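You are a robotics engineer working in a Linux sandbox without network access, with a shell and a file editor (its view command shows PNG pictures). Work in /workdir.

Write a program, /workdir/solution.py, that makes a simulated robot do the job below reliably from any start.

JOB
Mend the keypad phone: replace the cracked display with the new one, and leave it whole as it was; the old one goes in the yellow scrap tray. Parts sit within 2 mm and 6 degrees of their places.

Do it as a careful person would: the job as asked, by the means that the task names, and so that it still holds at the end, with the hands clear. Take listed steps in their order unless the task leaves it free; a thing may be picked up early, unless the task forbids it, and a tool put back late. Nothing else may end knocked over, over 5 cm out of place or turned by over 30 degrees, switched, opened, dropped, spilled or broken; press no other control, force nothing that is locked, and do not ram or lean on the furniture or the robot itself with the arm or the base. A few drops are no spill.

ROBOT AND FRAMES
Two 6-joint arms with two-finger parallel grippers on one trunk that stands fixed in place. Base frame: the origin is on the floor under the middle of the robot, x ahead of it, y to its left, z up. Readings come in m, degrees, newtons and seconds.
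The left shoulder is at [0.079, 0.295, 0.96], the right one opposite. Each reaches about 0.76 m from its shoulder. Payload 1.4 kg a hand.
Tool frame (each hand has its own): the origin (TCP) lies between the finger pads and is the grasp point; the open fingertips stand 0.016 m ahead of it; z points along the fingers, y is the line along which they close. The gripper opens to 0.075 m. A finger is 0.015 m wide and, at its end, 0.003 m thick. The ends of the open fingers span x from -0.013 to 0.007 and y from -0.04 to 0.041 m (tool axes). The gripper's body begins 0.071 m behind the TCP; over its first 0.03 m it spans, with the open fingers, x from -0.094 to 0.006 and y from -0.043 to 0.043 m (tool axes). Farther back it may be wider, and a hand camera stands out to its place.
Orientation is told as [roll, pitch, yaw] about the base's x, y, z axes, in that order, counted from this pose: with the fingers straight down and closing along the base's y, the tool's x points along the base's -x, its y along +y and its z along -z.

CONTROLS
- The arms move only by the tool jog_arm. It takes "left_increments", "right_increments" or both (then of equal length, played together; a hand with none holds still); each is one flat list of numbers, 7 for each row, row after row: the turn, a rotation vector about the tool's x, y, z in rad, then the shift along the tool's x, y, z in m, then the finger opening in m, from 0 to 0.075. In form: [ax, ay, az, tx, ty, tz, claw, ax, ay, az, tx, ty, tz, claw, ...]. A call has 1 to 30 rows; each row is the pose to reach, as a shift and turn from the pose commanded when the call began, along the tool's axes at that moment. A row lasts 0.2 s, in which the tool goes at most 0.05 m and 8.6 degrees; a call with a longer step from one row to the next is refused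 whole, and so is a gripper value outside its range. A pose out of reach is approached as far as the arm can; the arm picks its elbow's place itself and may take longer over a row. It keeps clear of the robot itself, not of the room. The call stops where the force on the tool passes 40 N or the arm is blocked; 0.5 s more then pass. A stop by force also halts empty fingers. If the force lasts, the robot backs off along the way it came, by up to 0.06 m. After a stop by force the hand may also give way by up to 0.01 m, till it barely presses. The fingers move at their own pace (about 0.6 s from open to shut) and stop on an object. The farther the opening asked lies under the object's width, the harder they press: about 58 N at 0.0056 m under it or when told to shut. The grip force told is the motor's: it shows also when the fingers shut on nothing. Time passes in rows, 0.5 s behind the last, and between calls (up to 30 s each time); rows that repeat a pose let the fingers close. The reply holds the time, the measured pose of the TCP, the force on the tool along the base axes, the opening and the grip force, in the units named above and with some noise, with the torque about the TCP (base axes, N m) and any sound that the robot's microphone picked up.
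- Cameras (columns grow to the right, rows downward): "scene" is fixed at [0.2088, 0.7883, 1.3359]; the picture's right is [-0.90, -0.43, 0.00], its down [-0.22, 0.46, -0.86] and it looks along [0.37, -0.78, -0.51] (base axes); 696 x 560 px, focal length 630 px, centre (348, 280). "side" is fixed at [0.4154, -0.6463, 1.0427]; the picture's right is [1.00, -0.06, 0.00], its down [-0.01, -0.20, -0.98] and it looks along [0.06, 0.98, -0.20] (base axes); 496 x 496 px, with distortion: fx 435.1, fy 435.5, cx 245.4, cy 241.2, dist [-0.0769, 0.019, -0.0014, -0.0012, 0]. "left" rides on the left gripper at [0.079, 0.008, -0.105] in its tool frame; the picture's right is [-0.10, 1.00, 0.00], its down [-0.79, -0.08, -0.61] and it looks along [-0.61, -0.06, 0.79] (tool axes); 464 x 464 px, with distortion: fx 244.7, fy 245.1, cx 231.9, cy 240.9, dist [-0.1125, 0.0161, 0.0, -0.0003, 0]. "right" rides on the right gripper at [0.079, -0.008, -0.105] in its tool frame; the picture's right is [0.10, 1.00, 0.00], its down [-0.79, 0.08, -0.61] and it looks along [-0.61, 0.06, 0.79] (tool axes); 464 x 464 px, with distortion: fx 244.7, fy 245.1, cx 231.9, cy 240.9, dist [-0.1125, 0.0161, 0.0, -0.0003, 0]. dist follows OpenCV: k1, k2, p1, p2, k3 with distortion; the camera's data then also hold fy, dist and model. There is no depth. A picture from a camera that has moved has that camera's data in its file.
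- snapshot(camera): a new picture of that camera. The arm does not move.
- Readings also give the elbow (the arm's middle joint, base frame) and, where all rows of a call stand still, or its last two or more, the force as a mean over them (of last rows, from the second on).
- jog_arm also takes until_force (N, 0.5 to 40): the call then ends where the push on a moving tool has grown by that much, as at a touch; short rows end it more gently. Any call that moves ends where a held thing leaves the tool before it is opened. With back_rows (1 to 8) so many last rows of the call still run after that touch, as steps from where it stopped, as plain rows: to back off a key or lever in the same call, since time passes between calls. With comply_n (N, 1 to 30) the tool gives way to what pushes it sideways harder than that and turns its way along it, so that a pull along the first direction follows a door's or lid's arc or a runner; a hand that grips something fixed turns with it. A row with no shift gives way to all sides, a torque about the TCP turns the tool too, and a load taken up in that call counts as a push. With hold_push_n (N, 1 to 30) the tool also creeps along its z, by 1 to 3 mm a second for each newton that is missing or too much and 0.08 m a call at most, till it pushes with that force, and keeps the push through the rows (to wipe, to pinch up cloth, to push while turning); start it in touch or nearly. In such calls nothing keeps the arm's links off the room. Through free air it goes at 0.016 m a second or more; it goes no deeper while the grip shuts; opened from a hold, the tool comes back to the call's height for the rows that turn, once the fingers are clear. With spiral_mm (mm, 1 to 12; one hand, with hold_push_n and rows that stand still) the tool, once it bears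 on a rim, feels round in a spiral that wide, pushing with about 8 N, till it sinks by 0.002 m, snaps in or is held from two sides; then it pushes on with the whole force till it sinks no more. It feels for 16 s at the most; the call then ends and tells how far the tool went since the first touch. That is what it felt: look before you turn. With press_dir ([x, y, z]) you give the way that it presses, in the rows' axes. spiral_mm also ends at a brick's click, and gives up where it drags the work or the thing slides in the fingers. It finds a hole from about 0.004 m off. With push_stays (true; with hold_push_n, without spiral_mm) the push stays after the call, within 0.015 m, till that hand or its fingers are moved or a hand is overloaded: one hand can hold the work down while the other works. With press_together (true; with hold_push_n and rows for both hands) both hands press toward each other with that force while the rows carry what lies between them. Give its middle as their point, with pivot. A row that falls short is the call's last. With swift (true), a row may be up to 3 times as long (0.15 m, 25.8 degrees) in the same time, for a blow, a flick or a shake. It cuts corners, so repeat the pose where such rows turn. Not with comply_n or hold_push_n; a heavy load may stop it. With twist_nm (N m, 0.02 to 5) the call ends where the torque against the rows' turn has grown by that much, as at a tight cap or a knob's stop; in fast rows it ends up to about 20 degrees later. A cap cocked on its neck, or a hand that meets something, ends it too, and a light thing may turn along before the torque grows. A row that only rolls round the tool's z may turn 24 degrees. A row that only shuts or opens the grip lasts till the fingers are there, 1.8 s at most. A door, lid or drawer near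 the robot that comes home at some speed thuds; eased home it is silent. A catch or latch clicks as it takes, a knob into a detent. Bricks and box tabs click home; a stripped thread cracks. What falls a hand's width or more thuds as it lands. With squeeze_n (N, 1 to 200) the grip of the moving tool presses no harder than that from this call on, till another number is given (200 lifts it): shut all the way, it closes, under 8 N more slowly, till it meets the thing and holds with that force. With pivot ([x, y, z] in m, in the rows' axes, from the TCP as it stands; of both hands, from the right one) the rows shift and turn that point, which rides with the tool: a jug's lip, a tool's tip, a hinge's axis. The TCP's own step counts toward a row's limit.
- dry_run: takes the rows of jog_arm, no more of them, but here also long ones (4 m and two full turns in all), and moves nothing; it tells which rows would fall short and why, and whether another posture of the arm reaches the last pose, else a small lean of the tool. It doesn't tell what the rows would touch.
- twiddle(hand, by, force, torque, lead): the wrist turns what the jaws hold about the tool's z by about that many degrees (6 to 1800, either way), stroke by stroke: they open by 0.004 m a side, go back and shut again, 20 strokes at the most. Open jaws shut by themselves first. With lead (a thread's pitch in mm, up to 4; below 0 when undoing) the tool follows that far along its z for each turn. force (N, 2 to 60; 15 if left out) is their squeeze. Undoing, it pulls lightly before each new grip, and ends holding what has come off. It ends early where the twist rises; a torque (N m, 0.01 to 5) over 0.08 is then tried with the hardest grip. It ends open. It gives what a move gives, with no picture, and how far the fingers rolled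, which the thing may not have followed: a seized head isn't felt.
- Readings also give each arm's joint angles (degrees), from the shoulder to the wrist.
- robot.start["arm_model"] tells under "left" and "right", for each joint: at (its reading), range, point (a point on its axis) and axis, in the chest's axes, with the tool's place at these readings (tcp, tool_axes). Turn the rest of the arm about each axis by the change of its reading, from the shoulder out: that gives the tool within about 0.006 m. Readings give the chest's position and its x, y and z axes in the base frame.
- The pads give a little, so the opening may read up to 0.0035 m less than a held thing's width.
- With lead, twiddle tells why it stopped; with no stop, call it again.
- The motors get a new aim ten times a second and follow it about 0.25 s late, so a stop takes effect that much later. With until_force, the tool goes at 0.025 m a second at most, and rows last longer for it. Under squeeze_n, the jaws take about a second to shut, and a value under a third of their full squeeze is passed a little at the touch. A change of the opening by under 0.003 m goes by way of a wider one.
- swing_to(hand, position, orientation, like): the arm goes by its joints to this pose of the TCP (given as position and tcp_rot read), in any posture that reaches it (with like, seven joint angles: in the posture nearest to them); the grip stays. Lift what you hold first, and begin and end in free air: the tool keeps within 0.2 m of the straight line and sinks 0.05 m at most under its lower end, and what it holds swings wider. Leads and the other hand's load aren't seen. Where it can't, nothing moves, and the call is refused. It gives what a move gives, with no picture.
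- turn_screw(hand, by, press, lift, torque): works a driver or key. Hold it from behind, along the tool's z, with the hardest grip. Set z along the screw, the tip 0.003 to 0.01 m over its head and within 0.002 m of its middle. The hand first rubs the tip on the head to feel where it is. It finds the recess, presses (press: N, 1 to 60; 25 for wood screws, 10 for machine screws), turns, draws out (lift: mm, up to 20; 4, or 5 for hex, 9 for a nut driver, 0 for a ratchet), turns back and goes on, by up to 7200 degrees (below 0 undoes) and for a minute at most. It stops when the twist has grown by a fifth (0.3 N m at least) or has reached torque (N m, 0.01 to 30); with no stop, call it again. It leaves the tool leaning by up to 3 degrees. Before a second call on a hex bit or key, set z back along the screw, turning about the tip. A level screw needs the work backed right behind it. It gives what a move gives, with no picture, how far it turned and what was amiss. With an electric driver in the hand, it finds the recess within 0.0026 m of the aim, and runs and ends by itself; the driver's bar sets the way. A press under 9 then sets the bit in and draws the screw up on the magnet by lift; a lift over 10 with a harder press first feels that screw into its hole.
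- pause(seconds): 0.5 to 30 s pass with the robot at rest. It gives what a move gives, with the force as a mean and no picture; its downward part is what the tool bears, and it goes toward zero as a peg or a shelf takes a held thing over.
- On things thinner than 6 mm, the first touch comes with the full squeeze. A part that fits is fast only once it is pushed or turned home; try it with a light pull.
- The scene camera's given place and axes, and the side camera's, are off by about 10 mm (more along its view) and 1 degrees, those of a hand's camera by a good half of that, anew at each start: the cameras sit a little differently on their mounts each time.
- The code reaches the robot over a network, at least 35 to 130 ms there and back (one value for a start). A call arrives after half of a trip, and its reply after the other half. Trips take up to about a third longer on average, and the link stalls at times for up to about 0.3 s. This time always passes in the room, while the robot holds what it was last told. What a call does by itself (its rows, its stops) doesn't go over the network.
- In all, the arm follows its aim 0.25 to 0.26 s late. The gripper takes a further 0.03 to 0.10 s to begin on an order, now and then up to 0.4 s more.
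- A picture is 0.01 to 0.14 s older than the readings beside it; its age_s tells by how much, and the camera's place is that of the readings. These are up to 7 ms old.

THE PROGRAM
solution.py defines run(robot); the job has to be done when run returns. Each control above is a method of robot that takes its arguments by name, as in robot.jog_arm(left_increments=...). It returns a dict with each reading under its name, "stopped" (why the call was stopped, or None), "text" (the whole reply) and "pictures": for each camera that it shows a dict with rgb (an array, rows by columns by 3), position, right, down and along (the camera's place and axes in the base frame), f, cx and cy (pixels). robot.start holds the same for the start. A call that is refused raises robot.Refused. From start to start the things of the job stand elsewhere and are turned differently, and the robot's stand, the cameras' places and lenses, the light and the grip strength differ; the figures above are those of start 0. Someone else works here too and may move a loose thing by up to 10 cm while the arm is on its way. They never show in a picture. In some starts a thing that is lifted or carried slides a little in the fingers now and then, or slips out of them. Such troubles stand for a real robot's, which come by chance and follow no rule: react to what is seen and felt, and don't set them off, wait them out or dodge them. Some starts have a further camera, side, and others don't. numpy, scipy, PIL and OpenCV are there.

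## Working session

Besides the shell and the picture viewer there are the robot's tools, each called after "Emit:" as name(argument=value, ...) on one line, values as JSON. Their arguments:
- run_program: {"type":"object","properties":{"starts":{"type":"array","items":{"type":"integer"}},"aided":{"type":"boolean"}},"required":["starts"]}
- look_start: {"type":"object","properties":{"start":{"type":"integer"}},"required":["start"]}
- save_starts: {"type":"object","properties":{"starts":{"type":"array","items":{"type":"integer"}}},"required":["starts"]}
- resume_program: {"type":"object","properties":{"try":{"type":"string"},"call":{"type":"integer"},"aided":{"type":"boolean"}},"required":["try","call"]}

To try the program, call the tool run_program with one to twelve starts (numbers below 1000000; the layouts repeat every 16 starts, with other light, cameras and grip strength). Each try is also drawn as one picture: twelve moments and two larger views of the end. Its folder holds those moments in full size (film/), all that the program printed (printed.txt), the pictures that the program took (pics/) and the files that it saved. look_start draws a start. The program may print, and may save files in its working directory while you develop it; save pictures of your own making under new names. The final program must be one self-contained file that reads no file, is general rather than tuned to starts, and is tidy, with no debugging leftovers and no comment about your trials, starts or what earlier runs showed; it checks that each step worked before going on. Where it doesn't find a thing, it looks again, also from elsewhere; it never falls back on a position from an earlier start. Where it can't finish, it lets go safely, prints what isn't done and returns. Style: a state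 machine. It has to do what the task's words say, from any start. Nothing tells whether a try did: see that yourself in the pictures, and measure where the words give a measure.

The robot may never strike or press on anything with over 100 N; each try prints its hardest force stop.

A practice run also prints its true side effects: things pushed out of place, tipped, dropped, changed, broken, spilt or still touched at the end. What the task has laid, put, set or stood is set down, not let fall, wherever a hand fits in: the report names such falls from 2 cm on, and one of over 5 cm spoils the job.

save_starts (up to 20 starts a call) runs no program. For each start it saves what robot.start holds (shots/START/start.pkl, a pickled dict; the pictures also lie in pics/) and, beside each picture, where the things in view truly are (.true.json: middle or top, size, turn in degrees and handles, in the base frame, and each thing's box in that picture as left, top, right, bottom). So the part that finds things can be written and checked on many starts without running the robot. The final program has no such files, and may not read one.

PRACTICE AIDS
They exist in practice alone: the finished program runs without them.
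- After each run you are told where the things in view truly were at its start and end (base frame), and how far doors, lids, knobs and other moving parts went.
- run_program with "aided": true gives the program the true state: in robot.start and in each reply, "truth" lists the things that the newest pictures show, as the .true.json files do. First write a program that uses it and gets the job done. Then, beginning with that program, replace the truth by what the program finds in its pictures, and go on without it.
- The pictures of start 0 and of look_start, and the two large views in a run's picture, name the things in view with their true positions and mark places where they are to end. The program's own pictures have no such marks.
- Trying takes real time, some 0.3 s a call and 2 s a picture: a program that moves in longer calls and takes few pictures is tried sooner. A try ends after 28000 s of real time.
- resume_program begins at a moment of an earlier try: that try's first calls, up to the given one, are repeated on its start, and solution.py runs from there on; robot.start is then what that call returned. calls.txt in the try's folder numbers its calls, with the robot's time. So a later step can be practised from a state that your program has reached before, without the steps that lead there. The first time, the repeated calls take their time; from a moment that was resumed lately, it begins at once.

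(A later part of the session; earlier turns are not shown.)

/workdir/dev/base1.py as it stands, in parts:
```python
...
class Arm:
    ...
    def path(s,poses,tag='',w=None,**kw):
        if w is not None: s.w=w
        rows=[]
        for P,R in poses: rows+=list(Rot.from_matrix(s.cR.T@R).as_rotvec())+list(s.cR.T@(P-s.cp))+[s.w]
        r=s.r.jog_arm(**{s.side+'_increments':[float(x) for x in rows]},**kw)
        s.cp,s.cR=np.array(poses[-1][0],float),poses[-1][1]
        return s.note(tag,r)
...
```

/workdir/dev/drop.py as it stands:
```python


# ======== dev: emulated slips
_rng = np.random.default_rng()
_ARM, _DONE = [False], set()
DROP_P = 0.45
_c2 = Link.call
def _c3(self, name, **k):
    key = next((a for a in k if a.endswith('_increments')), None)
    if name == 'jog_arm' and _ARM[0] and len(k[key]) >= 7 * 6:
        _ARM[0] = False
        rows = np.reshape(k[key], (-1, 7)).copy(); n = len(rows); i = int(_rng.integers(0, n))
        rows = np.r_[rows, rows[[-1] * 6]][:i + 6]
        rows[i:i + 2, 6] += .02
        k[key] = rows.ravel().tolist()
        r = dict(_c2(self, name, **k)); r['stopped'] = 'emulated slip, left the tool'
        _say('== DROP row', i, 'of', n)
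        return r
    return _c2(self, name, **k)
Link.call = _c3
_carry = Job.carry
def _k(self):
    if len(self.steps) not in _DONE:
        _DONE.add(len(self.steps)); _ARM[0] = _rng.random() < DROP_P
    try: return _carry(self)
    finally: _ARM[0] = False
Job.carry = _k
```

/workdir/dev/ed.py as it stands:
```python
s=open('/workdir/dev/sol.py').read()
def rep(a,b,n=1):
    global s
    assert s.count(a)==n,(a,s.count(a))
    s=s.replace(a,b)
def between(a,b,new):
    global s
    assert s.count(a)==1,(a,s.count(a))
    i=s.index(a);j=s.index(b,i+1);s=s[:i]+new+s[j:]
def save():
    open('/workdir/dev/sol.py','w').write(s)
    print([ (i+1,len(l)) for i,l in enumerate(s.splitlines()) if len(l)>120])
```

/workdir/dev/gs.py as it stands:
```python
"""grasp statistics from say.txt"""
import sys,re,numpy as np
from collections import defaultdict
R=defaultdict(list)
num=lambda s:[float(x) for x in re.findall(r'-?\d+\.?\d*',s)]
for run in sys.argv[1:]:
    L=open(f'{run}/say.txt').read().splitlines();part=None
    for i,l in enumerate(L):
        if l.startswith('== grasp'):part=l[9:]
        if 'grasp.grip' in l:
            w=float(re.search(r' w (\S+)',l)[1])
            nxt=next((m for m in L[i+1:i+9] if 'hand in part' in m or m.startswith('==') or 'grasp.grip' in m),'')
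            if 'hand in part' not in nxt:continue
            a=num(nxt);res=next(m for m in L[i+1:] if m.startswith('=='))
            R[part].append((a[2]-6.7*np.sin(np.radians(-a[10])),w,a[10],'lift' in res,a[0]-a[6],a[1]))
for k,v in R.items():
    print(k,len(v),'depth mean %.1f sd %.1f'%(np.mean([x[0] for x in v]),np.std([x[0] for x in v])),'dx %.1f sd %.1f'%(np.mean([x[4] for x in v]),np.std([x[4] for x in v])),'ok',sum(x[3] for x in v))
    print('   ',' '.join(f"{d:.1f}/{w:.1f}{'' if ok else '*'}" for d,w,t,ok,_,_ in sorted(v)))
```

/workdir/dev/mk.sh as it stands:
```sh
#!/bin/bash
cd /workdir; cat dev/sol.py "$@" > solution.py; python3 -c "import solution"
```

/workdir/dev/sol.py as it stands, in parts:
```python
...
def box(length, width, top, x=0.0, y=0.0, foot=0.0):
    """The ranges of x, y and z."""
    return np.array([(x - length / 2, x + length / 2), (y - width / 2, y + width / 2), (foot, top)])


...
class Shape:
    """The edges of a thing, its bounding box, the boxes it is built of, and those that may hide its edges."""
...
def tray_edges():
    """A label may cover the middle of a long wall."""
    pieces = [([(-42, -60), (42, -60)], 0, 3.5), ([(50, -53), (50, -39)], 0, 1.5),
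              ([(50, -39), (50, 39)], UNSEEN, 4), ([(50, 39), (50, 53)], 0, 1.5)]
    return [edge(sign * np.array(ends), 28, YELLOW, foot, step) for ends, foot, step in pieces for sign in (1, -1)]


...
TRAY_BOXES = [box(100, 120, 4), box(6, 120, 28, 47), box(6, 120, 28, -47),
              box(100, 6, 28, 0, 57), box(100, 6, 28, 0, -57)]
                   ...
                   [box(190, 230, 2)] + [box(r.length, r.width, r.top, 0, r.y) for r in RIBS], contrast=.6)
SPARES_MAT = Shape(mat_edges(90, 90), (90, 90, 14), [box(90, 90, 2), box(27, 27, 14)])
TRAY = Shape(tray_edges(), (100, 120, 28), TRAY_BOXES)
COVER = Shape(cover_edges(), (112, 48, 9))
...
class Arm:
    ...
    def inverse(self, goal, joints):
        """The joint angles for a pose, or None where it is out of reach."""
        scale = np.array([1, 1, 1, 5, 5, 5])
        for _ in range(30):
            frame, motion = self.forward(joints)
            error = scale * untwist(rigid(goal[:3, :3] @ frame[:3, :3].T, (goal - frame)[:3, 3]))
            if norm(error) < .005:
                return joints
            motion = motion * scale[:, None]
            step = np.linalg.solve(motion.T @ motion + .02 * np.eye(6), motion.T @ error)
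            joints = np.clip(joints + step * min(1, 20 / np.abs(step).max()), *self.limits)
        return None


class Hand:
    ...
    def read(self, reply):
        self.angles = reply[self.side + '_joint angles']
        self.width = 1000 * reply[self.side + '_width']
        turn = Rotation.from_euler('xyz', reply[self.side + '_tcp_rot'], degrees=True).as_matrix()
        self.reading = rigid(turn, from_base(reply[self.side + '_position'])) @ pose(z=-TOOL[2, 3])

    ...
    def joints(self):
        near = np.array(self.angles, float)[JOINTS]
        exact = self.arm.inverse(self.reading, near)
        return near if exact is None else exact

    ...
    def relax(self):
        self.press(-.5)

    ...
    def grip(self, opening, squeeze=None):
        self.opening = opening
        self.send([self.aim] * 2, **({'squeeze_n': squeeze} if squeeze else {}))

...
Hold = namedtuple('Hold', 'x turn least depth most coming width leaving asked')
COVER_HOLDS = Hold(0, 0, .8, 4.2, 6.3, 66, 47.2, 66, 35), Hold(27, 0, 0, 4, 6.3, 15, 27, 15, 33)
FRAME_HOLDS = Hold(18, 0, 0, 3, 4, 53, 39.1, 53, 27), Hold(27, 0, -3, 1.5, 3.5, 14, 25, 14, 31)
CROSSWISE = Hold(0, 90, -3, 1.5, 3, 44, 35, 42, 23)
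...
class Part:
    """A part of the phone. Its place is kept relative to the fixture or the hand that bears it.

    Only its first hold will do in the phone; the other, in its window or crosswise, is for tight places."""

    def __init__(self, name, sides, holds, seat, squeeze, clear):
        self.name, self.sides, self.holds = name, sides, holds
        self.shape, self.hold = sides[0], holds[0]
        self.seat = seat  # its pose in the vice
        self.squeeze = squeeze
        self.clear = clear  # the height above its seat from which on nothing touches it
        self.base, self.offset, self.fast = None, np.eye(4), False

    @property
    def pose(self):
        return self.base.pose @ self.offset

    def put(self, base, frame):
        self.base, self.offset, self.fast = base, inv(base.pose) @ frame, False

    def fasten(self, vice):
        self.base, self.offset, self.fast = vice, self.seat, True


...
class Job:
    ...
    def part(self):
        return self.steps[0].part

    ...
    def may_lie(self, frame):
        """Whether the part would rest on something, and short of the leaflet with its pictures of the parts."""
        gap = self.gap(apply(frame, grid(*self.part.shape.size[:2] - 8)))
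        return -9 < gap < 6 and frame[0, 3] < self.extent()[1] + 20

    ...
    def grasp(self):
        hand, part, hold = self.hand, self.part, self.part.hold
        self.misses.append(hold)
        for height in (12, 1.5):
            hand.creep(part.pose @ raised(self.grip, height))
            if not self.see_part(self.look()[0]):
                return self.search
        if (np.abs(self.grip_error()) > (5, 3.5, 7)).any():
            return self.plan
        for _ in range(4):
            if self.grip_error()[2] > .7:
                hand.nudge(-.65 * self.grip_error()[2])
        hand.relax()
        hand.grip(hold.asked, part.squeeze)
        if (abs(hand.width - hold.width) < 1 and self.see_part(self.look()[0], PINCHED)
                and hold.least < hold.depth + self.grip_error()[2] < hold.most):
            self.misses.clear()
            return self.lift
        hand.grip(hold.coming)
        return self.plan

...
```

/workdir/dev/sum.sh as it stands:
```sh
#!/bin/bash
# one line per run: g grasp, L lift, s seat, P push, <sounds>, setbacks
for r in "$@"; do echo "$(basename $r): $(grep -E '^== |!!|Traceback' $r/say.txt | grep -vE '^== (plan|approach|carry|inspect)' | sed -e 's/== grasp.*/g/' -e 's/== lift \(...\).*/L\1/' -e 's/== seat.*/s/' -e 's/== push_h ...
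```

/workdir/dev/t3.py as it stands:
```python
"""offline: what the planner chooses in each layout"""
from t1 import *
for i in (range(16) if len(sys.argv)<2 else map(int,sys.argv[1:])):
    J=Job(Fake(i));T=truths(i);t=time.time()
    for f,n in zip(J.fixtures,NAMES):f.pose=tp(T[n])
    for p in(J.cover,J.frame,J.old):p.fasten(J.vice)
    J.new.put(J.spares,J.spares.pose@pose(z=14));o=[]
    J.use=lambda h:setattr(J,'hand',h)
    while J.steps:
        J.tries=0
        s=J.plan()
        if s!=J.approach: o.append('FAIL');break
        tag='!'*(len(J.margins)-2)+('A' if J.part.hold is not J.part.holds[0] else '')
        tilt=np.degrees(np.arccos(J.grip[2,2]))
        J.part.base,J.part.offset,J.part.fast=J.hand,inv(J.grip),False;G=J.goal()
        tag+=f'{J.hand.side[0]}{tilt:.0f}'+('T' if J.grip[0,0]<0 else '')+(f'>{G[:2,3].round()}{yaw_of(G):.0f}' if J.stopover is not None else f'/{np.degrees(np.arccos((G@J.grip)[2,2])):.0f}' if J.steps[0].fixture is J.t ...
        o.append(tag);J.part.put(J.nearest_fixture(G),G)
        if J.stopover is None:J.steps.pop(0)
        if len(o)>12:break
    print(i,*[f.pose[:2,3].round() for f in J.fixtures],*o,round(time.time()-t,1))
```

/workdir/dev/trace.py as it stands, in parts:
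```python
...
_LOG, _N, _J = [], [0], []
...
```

View /tmp/a.png

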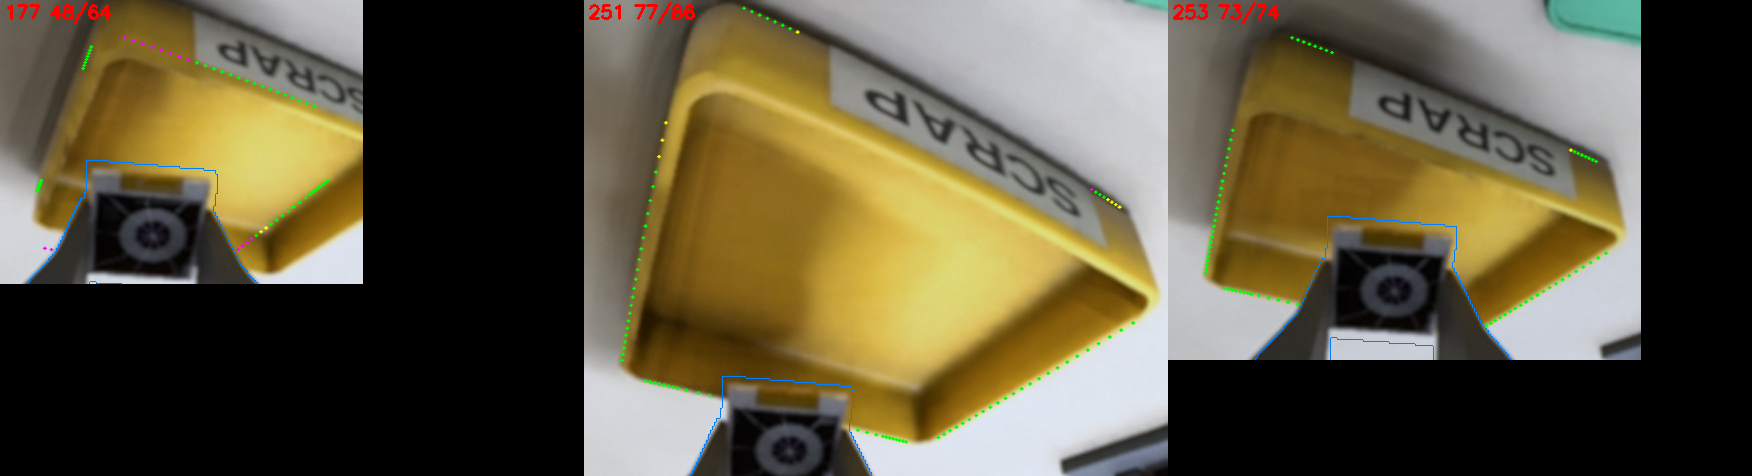

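```bash
cd /workdir && for n in TRAY SPARES_MAT RIBBED_MAT VICE CLOSED_PHONE COVER FRAME; do echo -n "$n: "; grep -hE " $n reach [0-9.]* OK" runs/029*/say.txt runs/03*/say.txt | awk '{split($6,a,"/"); k=int(20*a[1]/a[2])*5; c[k]++} END{for(k=50;k<=100;k+=5) printf "%d:%d ", k, c[k]; print ""}'; done;  grep -hE "TRAY reach 36" runs/029*/say.txt runs/03*/say.txt | awk '{print $5,$6}' | tr '\n' ' '; python3 dev/gs.py runs/029* runs/03* 2>&1 | tail -30
```

```text
TRAY: 50:0 55:0 60:0 65:0 70:0 75:1 80:0 85:5 90:11 95:24 100:38 
SPARES_MAT: 50:0 55:0 60:0 65:0 70:0 75:0 80:0 85:0 90:4 95:30 100:129 
RIBBED_MAT: 50:0 55:0 60:2 65:4 70:15 75:16 80:42 85:72 90:63 95:56 100:8 
VICE: 50:0 55:0 60:0 65:0 70:2 75:15 80:29 85:69 90:116 95:266 100:86 
CLOSED_PHONE: 50:0 55:0 60:0 65:0 70:1 75:2 80:11 85:12 90:0 95:0 100:0 
COVER: 50:0 55:0 60:0 65:0 70:0 75:0 80:3 85:6 90:31 95:204 100:64 
FRAME: 50:0 55:0 60:0 65:0 70:0 75:3 80:14 85:26 90:23 95:172 100:86 
FAIL 41/46 OK 99/99 FAIL 12/22 OK 99/99 OK 99/99 OK 99/99 FAIL 36/39 OK 99/99 OK 68/68 OK 71/71 FAIL 9/38 OK 99/99 FAIL 26/26 OK 99/99 OK 79/82 OK 99/99 OK 94/94 OK 99/99 OK 76/78 OK 99/99 FAIL 38/41 OK 99/99 OK 58/58 OK 50/50 OK 50/53 OK 89/99 OK 50/53 OK 77/86 OK 99/99 OK 95/99 OK 68/68 OK 79/81 FAIL 38/40 OK 94/94 cover 43 depth mean 4.0 sd 1.0 dx -0.1 sd 1.6 ok 43
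    2.1/47.4 2.4/47.1 2.6/47.1 2.6/47.2 2.6/47.0 2.7/47.3 2.8/47.2 2.8/46.9 3.1/47.2 3.2/47.3 3.2/47.4 3.2/46.8 3.3/47.2 3.4/47.1 3.5/46.9 3.6/47.2 3.6/47.4 3.7/47.0 3.8/46.9 3.8/47.5 3.9/47.2 4.1/47.3 4.1/47.4 4.1/47.5 4.2/47.3 4.3/47.0 4.3/47.2 4.4/47.2 4.4/47.6 4.5/47.3 4.6/47.2 4.6/47.4 4.7/47.1 4.8/47.2 4.8/47.3 4.9/46.9 4.9/46.9 4.9/46.9 5.3/47.2 5.6/46.9 5.7/46.9 5.8/47.2 5.9/47.1
display frame 45 depth mean 3.0 sd 0.8 dx -0.1 sd 1.4 ok 40
    1.3/39.0 1.4/39.2 1.5/39.3 1.6/39.4 1.9/39.1 1.9/24.2 2.0/39.6 2.0/39.1 2.2/39.3 2.3/39.2 2.6/24.7 2.6/39.1 2.6/39.3 2.6/39.4 2.7/39.0 2.8/39.0 2.8/39.2 2.9/39.3 2.9/39.0 2.9/39.2 2.9/39.3 3.0/39.1 3.1/39.2 3.1/39.2 3.2/39.1 3.2/39.3 3.2/39.3 3.2/39.1 3.3/39.1 3.3/39.4 3.3/39.2 3.3/39.3 3.5/39.1 3.5/39.2 3.6/38.9 3.7/39.1 3.7/39.3 3.8/39.4 3.9/39.1 4.0/39.0 4.0/39.2* 4.1/39.1* 4.1/39.3* 4.5/39.1* 5.0/38.9*
cracked display 34 depth mean 2.4 sd 0.9 dx 0.3 sd 1.6 ok 24
    0.6/32.9 0.8/33.1 1.3/32.9 1.3/33.2 1.6/33.1 1.7/33.2 1.7/32.8 1.7/33.0 1.8/33.0 1.8/33.0 1.9/32.7 1.9/33.1 1.9/33.1 2.1/33.3 2.1/32.9 2.2/32.8 2.2/32.8 2.2/33.2 2.3/32.9 2.3/33.0 2.4/32.9 2.5/33.0 2.6/32.8 3.0/32.9 3.1/33.1* 3.1/32.9* 3.2/32.8* 3.2/32.9* 3.2/33.0* 3.3/33.0* 3.4/33.0* 4.2/33.2* 4.3/33.1* 4.8/32.8*
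new display 25 depth mean 1.9 sd 0.7 dx -0.7 sd 0.9 ok 24
    -0.5/33.1* 0.9/32.9 1.0/33.0 1.3/33.1 1.6/32.6 1.6/33.2 1.6/33.1 1.7/33.2 1.7/33.1 1.8/32.7 1.8/33.0 1.9/32.8 1.9/33.0 2.0/32.8 2.0/32.8 2.0/32.9 2.2/33.1 2.2/32.7 2.2/33.0 2.4/32.9 2.4/33.3 2.5/32.9 2.6/33.0 2.7/33.1 3.0/32.8
```

```bash
cd /workdir && python3 - <<'E'
import sys; sys.path.insert(0,'dev')
from ed import *
rep("TRAY = Shape(tray_edges(), (100, 120, 28), TRAY_BOXES)","TRAY = Shape(tray_edges(), (100, 120, 28), TRAY_BOXES, contrast=.82)")
rep("[box(90, 90, 2), box(27, 27, 14)])","[box(90, 90, 2), box(27, 27, 14)], contrast=.8)")
rep("Hold(27, 0, 0, 4, 6.3, 15, 27, 15, 33)","Hold(-18, 0, -3, 4.5, 7, 15, 26.8, 15, 33)")
rep("Hold(27, 0, -3, 1.5, 3.5, 14, 25, 14, 31)","Hold(27, 0, -3, 1.5, 3.5, 14, 24.5, 14, 31)")
rep("return -9 < gap < 6 and","return -6 - self.part.shape.size[2] < gap < 6 and")
rep('''        hand.relax()
        hand.grip(hold.asked, part.squeeze)
''','''        if hold.least >= 0:
            hand.relax()
        hand.grip(hold.asked, part.squeeze)
''')
rep('''            if norm(error) < .005:
                return joints
''','''            if norm(error) < .005:
                return joints
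            if joints[2] < 12:
                break
''')
rep('''"""The joint angles for a pose, or None where it is out of reach."""''','''"""The joint angles for a pose, or None where it is out of reach, as when the elbow comes straight."""''')
rep("Only its first hold will do in the phone; the other, in its window or crosswise, is for tight places.","Only its first hold will do in the phone; the other, from within or crosswise, is for tight places.")
save()
E
python3 dev/t3.py 0 4 5 9 13; dev/mk.sh dev/trace.py dev/drop.py
```

```text
[]
0 [540. 200.] [548. 462.] [448. -20.] [586. -29.] l24 l20 l16>[420.  50.]-50 r0/28 l16 l20 l24 18.5
4 [490.  50.] [434. 280.] [ 405. -107.] [ 525. -112.] l12 l16 l16>[430. -40.]0 r0/8 l24 l16 l12 13.5
5 [490. 100.] [548. 363.] [391. -59.] [ 594. -131.] l20 l16 l12>[390.  10.]0 r0/24 l12 l16 l20 19.3
9 [490. 150.] [429. 339.] [360.   6.] [574. -79.] l0 l4 l8>[410. -30.]50 r0/24 l8 l4 l0 19.6
13 [440.   0.] [451. 238.] [ 363. -222.] [ 550. -152.] l8 l12 r12/12 r12 l12 l8 3.7
```

```bash
cd /workdir && python3 - <<'E'
s=open('dev/drop.py').read()
s=s.replace("i = int(_rng.integers(0, n))","i = int(_rng.integers(0, n))\n        if NEAR_PHONE: i = int(_rng.integers(0, 3)) if len(_J[0].steps) > 3 else max(0, n - 1 - int(_rng.integers(1, 5)))")
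s=s.replace("DROP_P = 0.45","DROP_P, NEAR_PHONE = 0.5, True")
open('dev/drop.py','w').write(s)
E
dev/mk.sh dev/trace.py dev/drop.py
```

```text
(no output)
```

Emit:
run_program(starts=[39,40,42,43,44,45,46,47])

```text
start 39: the program ran to its end; ended at 494 s after 169 calls; force stops 0; side effects: none; picture: runs/032_start39/film.png
truly, at the start (base frame, m): rubber keypad middle [0.418, 0.15, 0.78], turned -90.0 degrees; new display middle [0.377, -0.047, 0.756], turned -90.0 degrees; steel display frame middle [0.44, 0.15, 0.777], turned -90.0 degrees; red front cover middle [0.44, 0.15, 0.777], turned -90.0 degrees; cracked display middle [0.466, 0.15, 0.777], turned -90.0 degrees; yellow scrap tray top [0.521, -0.023, 0.744], turned -80.0 degrees; green ribbed mat middle [0.375, 0.364, 0.749], turned -77.0 degrees; green spares mat middle [0.377, -0.047, 0.747], turned -90.0 degrees; yellow scrap tray middle [0.521, -0.023, 0.754], turned -80.0 degrees
truly, at the end (base frame, m): rubber keypad middle [0.351, 0.364, 0.759], turned -77.0 degrees; new display middle [0.377, -0.047, 0.756], turned -90.0 degrees; steel display frame middle [0.373, 0.369, 0.756], turned -76.0 degrees; red front cover middle [0.358, 0.441, 0.755], turned -77.0 degrees; cracked display middle [0.471, 0.081, 0.742], turned 74.0 degrees; yellow scrap tray top [0.521, -0.023, 0.744], turned -80.0 degrees; green ribbed mat middle [0.375, 0.364, 0.749], turned -77.0 degrees; green spares mat middle [0.377, -0.047, 0.747], turned -90.0 degrees; yellow scrap tray middle [0.521, -0.023, 0.754], turned -80.0 degrees
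Not done: the cracked display is not put in its place on the scrap tray.
Not done: the new display is not put in its place on the phone.
Not done: the display frame is not put in its place on the phone.
Not done: the cover is not put in its place on the phone.

start 40: the program ran to its end; ended at 367 s after 232 calls; force stops 0; side effects: none; picture: runs/032_start40/film.png
truly, at the start (base frame, m): rubber keypad middle [0.368, 0.2, 0.78], turned -90.0 degrees; new display middle [0.319, 0.059, 0.756], turned -64.0 degrees; steel display frame middle [0.39, 0.2, 0.777], turned -90.0 degrees; red front cover middle [0.39, 0.2, 0.777], turned -90.0 degrees; cracked display middle [0.416, 0.2, 0.777], turned -90.0 degrees; yellow scrap tray top [0.497, -0.021, 0.744], turned -97.0 degrees; green spares mat middle [0.319, 0.059, 0.747], turned -64.0 degrees; green ribbed mat middle [0.453, 0.461, 0.749], turned -104.0 degrees; yellow scrap tray middle [0.497, -0.021, 0.754], turned -97.0 degrees; keypad phone leaflet middle [0.695, 0.285, 0.873], turned -92.0 degrees
truly, at the end (base frame, m): rubber keypad middle [0.368, 0.2, 0.78], turned -90.0 degrees; new display middle [0.416, 0.2, 0.777], turned -90.0 degrees; steel display frame middle [0.39, 0.2, 0.777], turned -90.0 degrees; red front cover middle [0.39, 0.2, 0.777], turned -90.0 degrees; cracked display middle [0.486, -0.021, 0.746], turned 120.0 degrees; yellow scrap tray top [0.493, -0.016, 0.744], turned -99.0 degrees; green ribbed mat middle [0.453, 0.461, 0.749], turned -104.0 degrees; green spares mat middle [0.319, 0.059, 0.747], turned -64.0 degrees; yellow scrap tray middle [0.493, -0.016, 0.754], turned -99.0 degrees; keypad phone leaflet middle [0.695, 0.285, 0.873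], turned -92.0 degrees

start 42: the program ran to its end; ended at 372 s after 155 calls; force stops 0; side effects: none; picture: runs/032_start42/film.png
truly, at the start (base frame, m): rubber keypad middle [0.468, 0.15, 0.78], turned -90.0 degrees; new display middle [0.366, -0.017, 0.756], turned -95.0 degrees; red front cover middle [0.49, 0.15, 0.777], turned -90.0 degrees; cracked display middle [0.516, 0.15, 0.777], turned -90.0 degrees; yellow scrap tray top [0.548, -0.028, 0.744], turned -89.0 degrees; green spares mat middle [0.366, -0.017, 0.747], turned -95.0 degrees; green ribbed mat middle [0.467, 0.365, 0.749], turned -114.0 degrees; yellow scrap tray middle [0.548, -0.028, 0.754], turned -89.0 degrees
truly, at the end (base frame, m): rubber keypad middle [0.448, 0.378, 0.759], turned -114.0 degrees; new display middle [0.366, -0.017, 0.756], turned -95.0 degrees; red front cover middle [0.499, 0.436, 0.755], turned -114.0 degrees; cracked display middle [0.506, 0.099, 0.751], turned 70.0 degrees; yellow scrap tray top [0.548, -0.028, 0.744], turned -89.0 degrees; green ribbed mat middle [0.467, 0.365, 0.749], turned -114.0 degrees; green spares mat middle [0.366, -0.017, 0.747], turned -95.0 degrees
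Not done: the cracked display is not put in its place on the scrap tray.
Not done: the new display is not put in its place on the phone.
Not done: the display frame is not put in its place on the phone.
Not done: the cover is not put in its place on the phone.

start 43: the program ran to its end; ended at 187 s after 106 calls; force stops 0; side effects: none; picture: runs/032_start43/film.png
truly, at the start (base frame, m): rubber keypad middle [0.468, 0.15, 0.78], turned -90.0 degrees; new display middle [0.404, -0.021, 0.756], turned -83.0 degrees; red front cover middle [0.49, 0.15, 0.777], turned -90.0 degrees; cracked display middle [0.516, 0.15, 0.777], turned -90.0 degrees; yellow scrap tray top [0.551, -0.005, 0.744], turned -77.0 degrees; green spares mat middle [0.404, -0.021, 0.747], turned -83.0 degrees; green ribbed mat middle [0.475, 0.381, 0.749], turned -115.0 degrees; yellow scrap tray middle [0.551, -0.005, 0.754], turned -77.0 degrees
truly, at the end (base frame, m): rubber keypad middle [0.468, 0.15, 0.78], turned -90.0 degrees; new display middle [0.404, -0.021, 0.756], turned -83.0 degrees; steel display frame middle [0.49, 0.15, 0.777], turned -90.0 degrees; red front cover middle [0.488, 0.187, 0.766], turned -90.0 degrees; cracked display middle [0.516, 0.15, 0.777], turned -90.0 degrees; green ribbed mat middle [0.475, 0.381, 0.749], turned -115.0 degrees; green spares mat middle [0.404, -0.021, 0.747], turned -83.0 degrees
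Not done: the cover is not put in its place on the ribbed mat.
Not done: the display frame is not put in its place on the ribbed mat.
Not done: the cracked display is not put in its place on the scrap tray.
Not done: the new display is not put in its place on the phone.
Not done: the display frame is not put in its place on the phone.
Not done: the cover is not put in its place on the phone.

start 44: the program ran to its end; ended at 273 s after 175 calls; force stops 0; side effects: none; picture: runs/032_start44/film.png
truly, at the start (base frame, m): rubber keypad middle [0.418, 0.15, 0.78], turned -90.0 degrees; new display middle [0.302, 0.053, 0.756], turned -106.0 degrees; red front cover middle [0.44, 0.15, 0.777], turned -90.0 degrees; cracked display middle [0.466, 0.15, 0.777], turned -90.0 degrees; yellow scrap tray top [0.497, -0.031, 0.744], turned 106.0 degrees; green spares mat middle [0.302, 0.053, 0.747], turned -106.0 degrees; yellow scrap tray middle [0.497, -0.031, 0.754], turned 106.0 degrees; green ribbed mat middle [0.357, 0.392, 0.749], turned -96.0 degrees
truly, at the end (base frame, m): rubber keypad middle [0.404, 0.218, 0.747], turned -87.0 degrees; new display middle [0.302, 0.053, 0.756], turned -106.0 degrees; steel display frame middle [0.426, 0.219, 0.747], turned -86.0 degrees; red front cover middle [0.363, 0.47, 0.755], turned -96.0 degrees; cracked display middle [0.466, 0.15, 0.777], turned -90.0 degrees; yellow scrap tray top [0.497, -0.031, 0.744], turned 106.0 degrees; green ribbed mat middle [0.357, 0.392, 0.749], turned -96.0 degrees; green spares mat middle [0.302, 0.053, 0.747], turned -106.0 degrees; yellow scrap tray middle [0.497, -0.031, 0.754], turned 106.0 degrees
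Not done: the display frame is not put in its place on the ribbed mat.
Not done: the cracked display is not put in its place on the scrap tray.
Not done: the new display is not put in its place on the phone.
Not done: the display frame is not put in its place on the phone.
Not done: the cover is not put in its place on the phone.

start 45: the program ran to its end; ended at 201 s after 77 calls; force stops 0; side effects: none; picture: runs/032_start45/film.png
truly, at the start (base frame, m): rubber keypad middle [0.418, 0.0, 0.78], turned -90.0 degrees; new display middle [0.363, -0.223, 0.756], turned -81.0 degrees; steel display frame middle [0.44, 0.0, 0.777], turned -90.0 degrees; red front cover middle [0.44, 0.0, 0.777], turned -90.0 degrees; cracked display middle [0.466, 0.0, 0.777], turned -90.0 degrees; yellow scrap tray top [0.55, -0.152, 0.744], turned -112.0 degrees; green ribbed mat middle [0.451, 0.238, 0.749], turned -79.0 degrees; green spares mat middle [0.363, -0.223, 0.747], turned -81.0 degrees; yellow scrap tray middle [0.55, -0.152, 0.754], turned -112.0 degrees
truly, at the end (base frame, m): rubber keypad middle [0.416, 0.083, 0.746], turned 83.0 degrees; new display middle [0.363, -0.223, 0.756], turned -81.0 degrees; steel display frame middle [0.43, 0.07, 0.753], turned 103.0 degrees; red front cover middle [0.434, 0.316, 0.755], turned -78.0 degrees; cracked display middle [0.466, 0.0, 0.777], turned -90.0 degrees; green spares mat middle [0.363, -0.223, 0.747], turned -81.0 degrees; green ribbed mat middle [0.451, 0.238, 0.749], turned -79.0 degrees; yellow scrap tray middle [0.55, -0.152, 0.754], turned -112.0 degrees
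The display frame is not to be found.
Not done: the display frame is not put in its place on the ribbed mat.
Not done: the cracked display is not put in its place on the scrap tray.
Not done: the new display is not put in its place on the phone.
Not done: the display frame is not put in its place on the phone.
Not done: the cover is not put in its place on the phone.

start 46: the program ran to its end; ended at 320 s after 143 calls; force stops 0; side effects: none; picture: runs/032_start46/film.png
truly, at the start (base frame, m): rubber keypad middle [0.468, 0.2, 0.78], turned -90.0 degrees; new display middle [0.394, 0.028, 0.756], turned -61.0 degrees; steel display frame middle [0.49, 0.2, 0.777], turned -90.0 degrees; red front cover middle [0.49, 0.2, 0.777], turned -90.0 degrees; cracked display middle [0.516, 0.2, 0.777], turned -90.0 degrees; yellow scrap tray top [0.536, 0.032, 0.744], turned -79.0 degrees; green spares mat middle [0.394, 0.028, 0.747], turned -61.0 degrees; green ribbed mat middle [0.468, 0.439, 0.749], turned -70.0 degrees; yellow scrap tray middle [0.536, 0.032, 0.754], turned -79.0 degrees
truly, at the end (base frame, m): rubber keypad middle [0.468, 0.2, 0.78], turned -90.0 degrees; new display middle [0.394, 0.028, 0.756], turned -61.0 degrees; steel display frame middle [0.49, 0.2, 0.777], turned -90.0 degrees; red front cover middle [0.478, 0.237, 0.766], turned -92.0 degrees; cracked display middle [0.516, 0.2, 0.777], turned -90.0 degrees; yellow scrap tray top [0.536, 0.032, 0.744], turned -79.0 degrees; green ribbed mat middle [0.468, 0.439, 0.749], turned -70.0 degrees; green spares mat middle [0.394, 0.028, 0.747], turned -61.0 degrees
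Not done: the cover is not put in its place on the ribbed mat.
Not done: the display frame is not put in its place on the ribbed mat.
Not done: the cracked display is not put in its place on the scrap tray.
Not done: the new display is not put in its place on the phone.
Not done: the display frame is not put in its place on the phone.
Not done: the cover is not put in its place on the phone.

start 47: the program ran to its end; ended at 447 s after 311 calls; force stops 0; side effects: none; picture: runs/032_start47/film.png
truly, at the start (base frame, m): rubber keypad middle [0.368, 0.1, 0.78], turned -90.0 degrees; new display middle [0.27, -0.03, 0.756], turned -61.0 degrees; steel display frame middle [0.39, 0.1, 0.777], turned -90.0 degrees; red front cover middle [0.39, 0.1, 0.777], turned -90.0 degrees; cracked display middle [0.416, 0.1, 0.777], turned -90.0 degrees; yellow scrap tray top [0.447, -0.047, 0.744], turned -107.0 degrees; green spares mat middle [0.27, -0.03, 0.747], turned -61.0 degrees; yellow scrap tray middle [0.447, -0.047, 0.754], turned -107.0 degrees; green ribbed mat middle [0.412, 0.331, 0.749], turned -88.0 degrees; keypad phone leaflet middle [0.649, 0.016, 0.873], turned -85.0 degrees
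truly, at the end (base frame, m): rubber keypad middle [0.368, 0.1, 0.78], turned -90.0 degrees; new display middle [0.416, 0.1, 0.777], turned -90.0 degrees; steel display frame middle [0.39, 0.1, 0.777], turned -90.0 degrees; red front cover middle [0.39, 0.1, 0.777], turned -90.0 degrees; cracked display middle [0.439, -0.036, 0.746], turned -132.0 degrees; yellow scrap tray top [0.447, -0.047, 0.744], turned -107.0 degrees; green ribbed mat middle [0.412, 0.33, 0.749], turned -88.0 degrees; green spares mat middle [0.27, -0.03, 0.747], turned -61.0 degrees; yellow scrap tray middle [0.447, -0.047, 0.754], turned -107.0 degrees
```

```bash
cd /workdir && dev/sum.sh runs/032* | sed 's/{Not done.*//'; for s in 39 42 43 44 46; do echo "--- $s"; n=$(grep -n 'FOUND' runs/032_start$s/say.txt | tail -1 | cut -d: -f1); tail -n +$n runs/032_start$s/say.txt | grep -E 'FOUND|hold |hand in part|grasp.grip|Setback|== (lift|search)' | sed 's/np.float64//g; s/grip \[.*rise/rise/; s/lag.* w / w /; s/  */ /g' | cut -c1-120 | head -24; done
```

```text
032_start39:  g Lcov <pop> d | g Ldis <pop> {DROP row 1 of 12} {LOST} SEARCH {FOUND  phone [-7, 12, 39, -1, 0, 1]} g Ldis d | g Lcra <pop> {DROP row 2 of 10} {LOST} SEARCH {FOUND BACK phone [32, -76, 6, 2, -1, 164]} g SEARCH {FOUND BACK phone [31, -69, -1, 0, 0, 164]} g SEARCH {FOUND BACK phone [30, -69, 0, 0, -1, 164]} g SEARCH {FOUND BACK phone [31, -69, 0, 0, -1, 164]} g SEARCH {FOUND BACK phone [31, -69, 0, 0, -1, 164]} g SEARCH {FOUND BACK phone [31, -69, 0, 0, 0, 164]} g SEARCH {FOUND BACK phone [31, -69, 0, 0, 0, 164]} g SEARCH {FOUND BACK phone [31, -69, 0, 0, -1, 164]} g SEARCH {FOUND BACK phone [31, -69, 0, 0, -1, 164]} END 
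032_start40:  g Lcov <pop> {DROP row 1 of 17} {LOST} SEARCH {FOUND  phone [2, 41, 24, -49, -1, -1]} {ALT} g Lcov d | g Ldis <pop> d | g <pop> Lcra {DROP row 1 of 11} {LOST} SEARCH {FOUND  phone [33, -63, 11, -18, -4, 176]} g Lcra d | g Lnew s P <snap> | g Ldis {DROP row 8 of 13} {LOST} SEARCH {FOUND  phone [21, 100, -2, 0, 0, -5]} g Ldis s P <snap> | g Lcov {DROP row 14 of 17} {LOST} SEARCH {FOUND  phone [15, 74, -1, -5, -2, 2]} g Lcov s P <snap> | END 
032_start42:  g Lcov <pop> d | g Ldis <pop> d | g Lcra <pop> {DROP row 2 of 9} {LOST} SEARCH {FOUND BACK phone [11, -56, 8, -8, -1, 160]} g SEARCH {FOUND BACK phone [17, -51, 8, 7, 2, -20]} g SEARCH {FOUND BACK phone [16, -51, 8, -7, -2, 160]} g SEARCH {FOUND BACK phone [16, -52, 7, 6, 2, -20]} g SEARCH {FOUND BACK phone [16, -51, 8, -7, -2, 160]} g SEARCH {FOUND BACK phone [16, -51, 8, 7, 2, -20]} g SEARCH {FOUND BACK phone [17, -51, 8, -7, -2, 160]} {ALT} g {ALT} g END 
032_start43:  g Lcov <pop> {DROP row 1 of 14} {LOST} SEARCH {FOUND  phone [-8, 40, 21, -48, 0, 0]} {ALT} g {ALT} g {ALT} g {ALT} g {ALT} g {ALT} g {ALT} g END 
032_start44:  g Lcov <pop> {DROP row 2 of 16} {LOST} SEARCH {FOUND  phone [-10, 63, 3, -20, 0, -1]} {ALT} g Lcov d | g Ldis <pop> {DROP row 0 of 13} {LOST} SEARCH {FOUND  phone [0, 0, 37, -1, 0, 0]} g Ldis {LOST} SEARCH {FOUND  phone [-10, 77, 3, -2, -5, 4]} g g {LOST} SEARCH {FOUND  phone [-13, 70, 5, -2, -4, 4]} g g g END 
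032_start45:  g Lcov <pop> d | g g <pop> Ldis {DROP row 2 of 12} {LOST} SEARCH {The display frame is not to be found.} END 
032_start46:  g Lcov <pop> {DROP row 2 of 14} {LOST} SEARCH {FOUND  phone [-8, 33, 20, 46, 4, 179]} {ALT} g {ALT} g {ALT} g {ALT} g {ALT} g {ALT} g {ALT} g {ALT} g END 
032_start47:  g Lcov <pop> d | g g Ldis <pop> d | g Lcra <pop> d | g Lnew s P <snap> | g Ldis s P <snap> | g Lcov {DROP row 11 of 15} {LOST} SEARCH {FOUND  phone [2, 79, 3, -9, 0, 5]} g g g g g g {ALT} g Lcov d g Lcov s P <snap> | END 
--- 39
== FOUND BACK phone [31, -69, 0, 0, -1, 164]
--- 42
== FOUND BACK phone [17, -51, 8, -7, -2, 160]
 hold 1 [2.4, 2.0] left [ 0. 0. 1.5 0. 0. 90. ] stop None
 hand in part [ 0.2 -11.2 60.9 -0.2 0.3 90.2] rise -6.1 lean [0.6 5.4 0.1]
 hand in part [-0.9 -0.7 17. 0.6 -0.5 90.2] rise -3.5 lean [0.7 5. 0.1]
 hand in part [-1.6 1. 5.3 0.5 -0. 90.1] rise -4.0 lean [0.6 5.2 0.1]
137 l grasp.grip t 347.0 [ 504.6 85.5 10.1 -2.5 6.9 -109. ] w 34.8 el 58
139 l grasp.grip t 348.5 [ 505.5 85.1 10.1 -2.4 6.9 -109. ] w 43.9 el 58
 hold 1 [2.4, 2.4] left [ 0. 0. 1.5 0. 0. 90. ] stop None
 hand in part [ 4.6 -4.4 56.1 -0.4 -0.2 90.1] rise -6.0 lean [0.7 5.2 0.1]
 hand in part [ 0.5 1.1 15.9 -0.1 -0.8 89.9] rise -4.1 lean [0.7 5. 0.1]
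 hand in part [-0.2 1.5 3.6 0.2 -0.3 90.1] rise -4.2 lean [0.6 5.2 0.1]
151 l grasp.grip t 363.8 [ 503.5 86.4 9.7 -2.9 6.8 -109. ] w 35.1 el 58
153 l grasp.grip t 365.3 [ 503.9 86. 10.2 -2.8 6.7 -109. ] w 44.0 el 58
--- 43
== FOUND phone [-8, 40, 21, -48, 0, 0]
 hold 1 [(7.6), 2.0] left [-18. 0. 4.5 0. 0. 0. ] stop None
 hand in part [-18.7 -35. 39.4 0.2 0.4 0.2] rise -1.5 lean [-1. 2.9 -0. ]
 hand in part [-19.7 -0.9 16.2 0.1 0.2 0.1] rise -1.5 lean [-1. 2.9 -0. ]
 hand in part [-19.5 4.3 8.1 -0.4 0.4 0.1] rise -1.5 lean [-1. 2.9 -0. ]
 hold 1 [(11.1), 2.4] left [-18. 0. 4.5 0. 0. 0. ] stop None
 hand in part [-17. -36.4 37.3 0.1 0.3 0.5] rise -1.5 lean [-1. 2.9 -0. ]
 hand in part [-20.1 -1.5 14.7 0.5 0.3 -0.1] rise -1.5 lean [-1. 2.9 -0. ]
 hand in part [-17.1 2.5 7.7 -0.3 -0.3 -0.1] rise -1.5 lean [-1. 2.9 -0. ]
45 l grasp.grip t 78.8 [468.3 187. 19.1 -48.2 -0.6 -1.4] w 26.0 el 81
47 l grasp.grip t 80.7 [467.5 186.9 17.4 -48.4 -0.5 -1.6] w 15.4 el 81
 hold 1 [(11.0), 2.8] left [-18. 0. 4.5 0. 0. 0. ] stop None
 hand in part [-18.1 -34.7 37.3 -0.1 0.4 1. ] rise -1.5 lean [-1. 2.9 -0. ]
 hand in part [-20.6 -1.1 14.8 0.5 0.4 0. ] rise -1.5 lean [-1. 2.9 -0. ]
 hand in part [-18.9 3.4 8.4 -0.1 0.1 0.6] rise -1.5 lean [-1. 2.9 -0. ]
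60 l grasp.grip t 104.3 [467. 187.9 18.1 -47.9 -0.1 -1.4] w 24.9 el 81
61 l grasp.grip t 106.4 [467.6 187.6 15.8 -48.2 -0.4 -1.3] w 15.3 el 81
 hold 1 [(11.0), 3.2] left [-18. 0. 4.5 0. 0. 0. ] stop None
 hand in part [-18.7 -35.6 37.1 -0.2 0.4 0.7] rise -1.5 lean [-1. 2.9 -0. ]
 hand in part [-20. -1.6 15.4 0.6 0.4 0. ] rise -1.5 lean [-1. 2.9 -0. ]
 hand in part [-19. 3.8 8.2 -0. 0.2 0.3] rise -1.5 lean [-1. 2.9 -0. ]
 hold 1 [(11.0), 3.6] left [-18. 0. 4.5 0. 0. 0. ] stop None
 hand in part [-21. -34.4 36.3 -0. 0.7 1.2] rise -1.5 lean [-1. 2.9 -0. ]
 hand in part [-14. -2.9 18.4 0.8 -0.7 -1. ] rise -1.5 lean [-1. 2.9 -0. ]
--- 44
== FOUND phone [-13, 70, 5, -2, -4, 4]
 hold 0 [0.8, 2.0] left [18. 0. 3. 0. 0. 0.] stop None
 hand in part [22.4 -3.8 63.5 -0.3 0.1 -0.1] rise -0.7 lean [-1.5 3. -0. ]
 hand in part [17.6 -0.4 15.4 -0.3 0.2 -0.1] rise -0.0 lean [-1.3 2.8 -0. ]
 hand in part [17. 0.3 4.5 -0.2 0.1 -0.1] rise -1.0 lean [-1.5 2.9 -0. ]
140 l grasp.grip t 229.3 [444.8 217.9 10.7 -2. -4.8 4.8] w 39.1 el 98
 hand in part [17.1 0.1 4.6 -0.5 -0.1 -0.1] rise -0.8 lean [-1.4 2.8 -0. ]
142 l grasp.grip t 230.7 [444.8 217.7 10.8 -1.9 -4.9 4.8] w 52.9 el 98
 hold 0 [1.2, 2.0] left [18. 0. 3. 0. 0. 0.] stop None
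 hand in part [20.6 -0.2 62.2 0.1 -0. 0.2] rise -1.3 lean [-1.4 3. -0. ]
 hand in part [18.6 0.7 15.5 0.2 0.1 0.1] rise -0.5 lean [-1.3 2.9 -0. ]
 hand in part [16.3 0.9 4.7 0. 0.4 0.2] rise -0.8 lean [-1.4 2.9 -0. ]
156 l grasp.grip t 248.2 [444.2 213.3 11.2 -2.7 -4.6 5. ] w 26.7 el 98
157 l grasp.grip t 249.4 [444.6 214.1 11. -2.4 -4.7 5. ] w 52.8 el 98
 hold 0 [1.6, 2.0] left [18. 0. 3. 0. 0. 0.] stop None
 hand in part [20. -2.4 61.3 0.2 0.2 -0.1] rise -1.4 lean [-1.5 3.1 -0. ]
 hand in part [17.9 -1.3 15.7 0.1 0. -0.3] rise -0.6 lean [-1.3 2.9 -0. ]
 hand in part [16.3 -0.6 4.4 -0.3 0.2 -0.1] rise -0.4 lean [-1.3 2.9 -0. ]
171 l grasp.grip t 266.4 [443.8 217.1 11.2 -1.9 -4.7 4.5] w 38.8 el 98
 hand in part [16.9 0.2 4.8 -0.9 0.6 0. ] rise -0.4 lean [-1.2 2.8 -0. ]
173 l grasp.grip t 267.8 [443.8 216.9 11.3 -1.8 -4.9 4.3] w 53.1 el 98
--- 46
== FOUND phone [-8, 33, 20, 46, 4, 179]
 hold 1 [(8.4), 2.0] left [-18. 0. 4.5 0. 0. 180. ] stop ('ribbed mat', array([-77.3, -67.1, 0. , 0. , 0. , -70.3]))
 hand in part [-19.2 34.2 29. 3.4 0.9 179.5] rise 1.0 lean [ 0.1 -1. -0. ]
 hand in part [-21.4 0.8 17.8 1.8 -0.4 179. ] rise 1.0 lean [ 0.1 -1. -0. ]
 hand in part [-20.1 -2. 10.6 2. -0.9 179.5] rise 1.0 lean [ 0.1 -1. -0. ]
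42 l grasp.grip t 106.1 [501.7 241.5 31.6 -51.4 -4.8 -1.5] w 33.0 el 56
43 l grasp.grip t 107.8 [501.2 241.3 31.7 -51.3 -4.9 -1.8] w 14.9 el 56
 hold 1 [(6.8), 2.4] left [-18. 0. 4.5 0. 0. 180. ] stop ('ribbed mat', array([-77.3, -67.1, 0. , 0. , 0. , -70.3]))
 hand in part [-16.7 30.9 30.7 0.6 -0.4 177.6] rise 1.0 lean [ 0.1 -1. -0. ]
 hand in part [-18.9 3.3 16.4 0.6 0.5 179.6] rise 1.0 lean [ 0.1 -1. -0. ]
 hand in part [ -19.7 0.8 10.8 0.1 -0.2 -179.8] rise 1.0 lean [ 0.1 -1. -0. ]
56 l grasp.grip t 136.5 [501.5 239.1 35.7 -54.3 -1.5 -0. ] w 33.0 el 51
57 l grasp.grip t 138.2 [502.9 240.1 32.9 -53.8 -2.2 -0.2] w 15.1 el 51
 hold 1 [(7.1), 2.8] left [-18. 0. 5. 0. -4. 180.] stop ('ribbed mat', array([-85.6, -32. , 0. , 0. , 0. , -70.3]))
 hand in part [-19.5 30.7 29.7 -0.8 -4. 179.9] rise 1.0 lean [ 0.1 -1. -0. ]
 hand in part [-22.5 2.9 18.1 -0.1 -4.1 179.2] rise 1.0 lean [ 0.1 -1. -0. ]
 hand in part [ -19.2 -1.6 11.2 0.3 -4.3 -179.8] rise 1.0 lean [ 0.1 -1. -0. ]
70 l grasp.grip t 166.1 [501.1 241.2 32.5 -52.9 -4.1 3.4] w 33.0 el 64
71 l grasp.grip t 167.5 [500.7 242. 31.4 -52.8 -4.2 3.2] w 14.7 el 64
 hold 1 [(7.6), 3.2] left [-18. 0. 4.5 0. 0. 180. ] stop ('ribbed mat', array([-77.3, -67.1, 0. , 0. , 0. , -70.3]))
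 hand in part [ -21. 35. 32. 0.3 -0.5 -179.1] rise 1.0 lean [ 0.1 -1. -0. ]
 hand in part [-20.5 3. 16.4 1. 0.1 179.2] rise 1.0 lean [ 0.1 -1. -0. ]
 hand in part [ -19.9 -0.9 11. 0.1 -0.6 -179.9] rise 1.0 lean [ 0.1 -1. -0. ]
84 l grasp.grip t 195.9 [500.8 239.5 34.9 -55.1 -2.3 0.2] w 32.7 el 53
```

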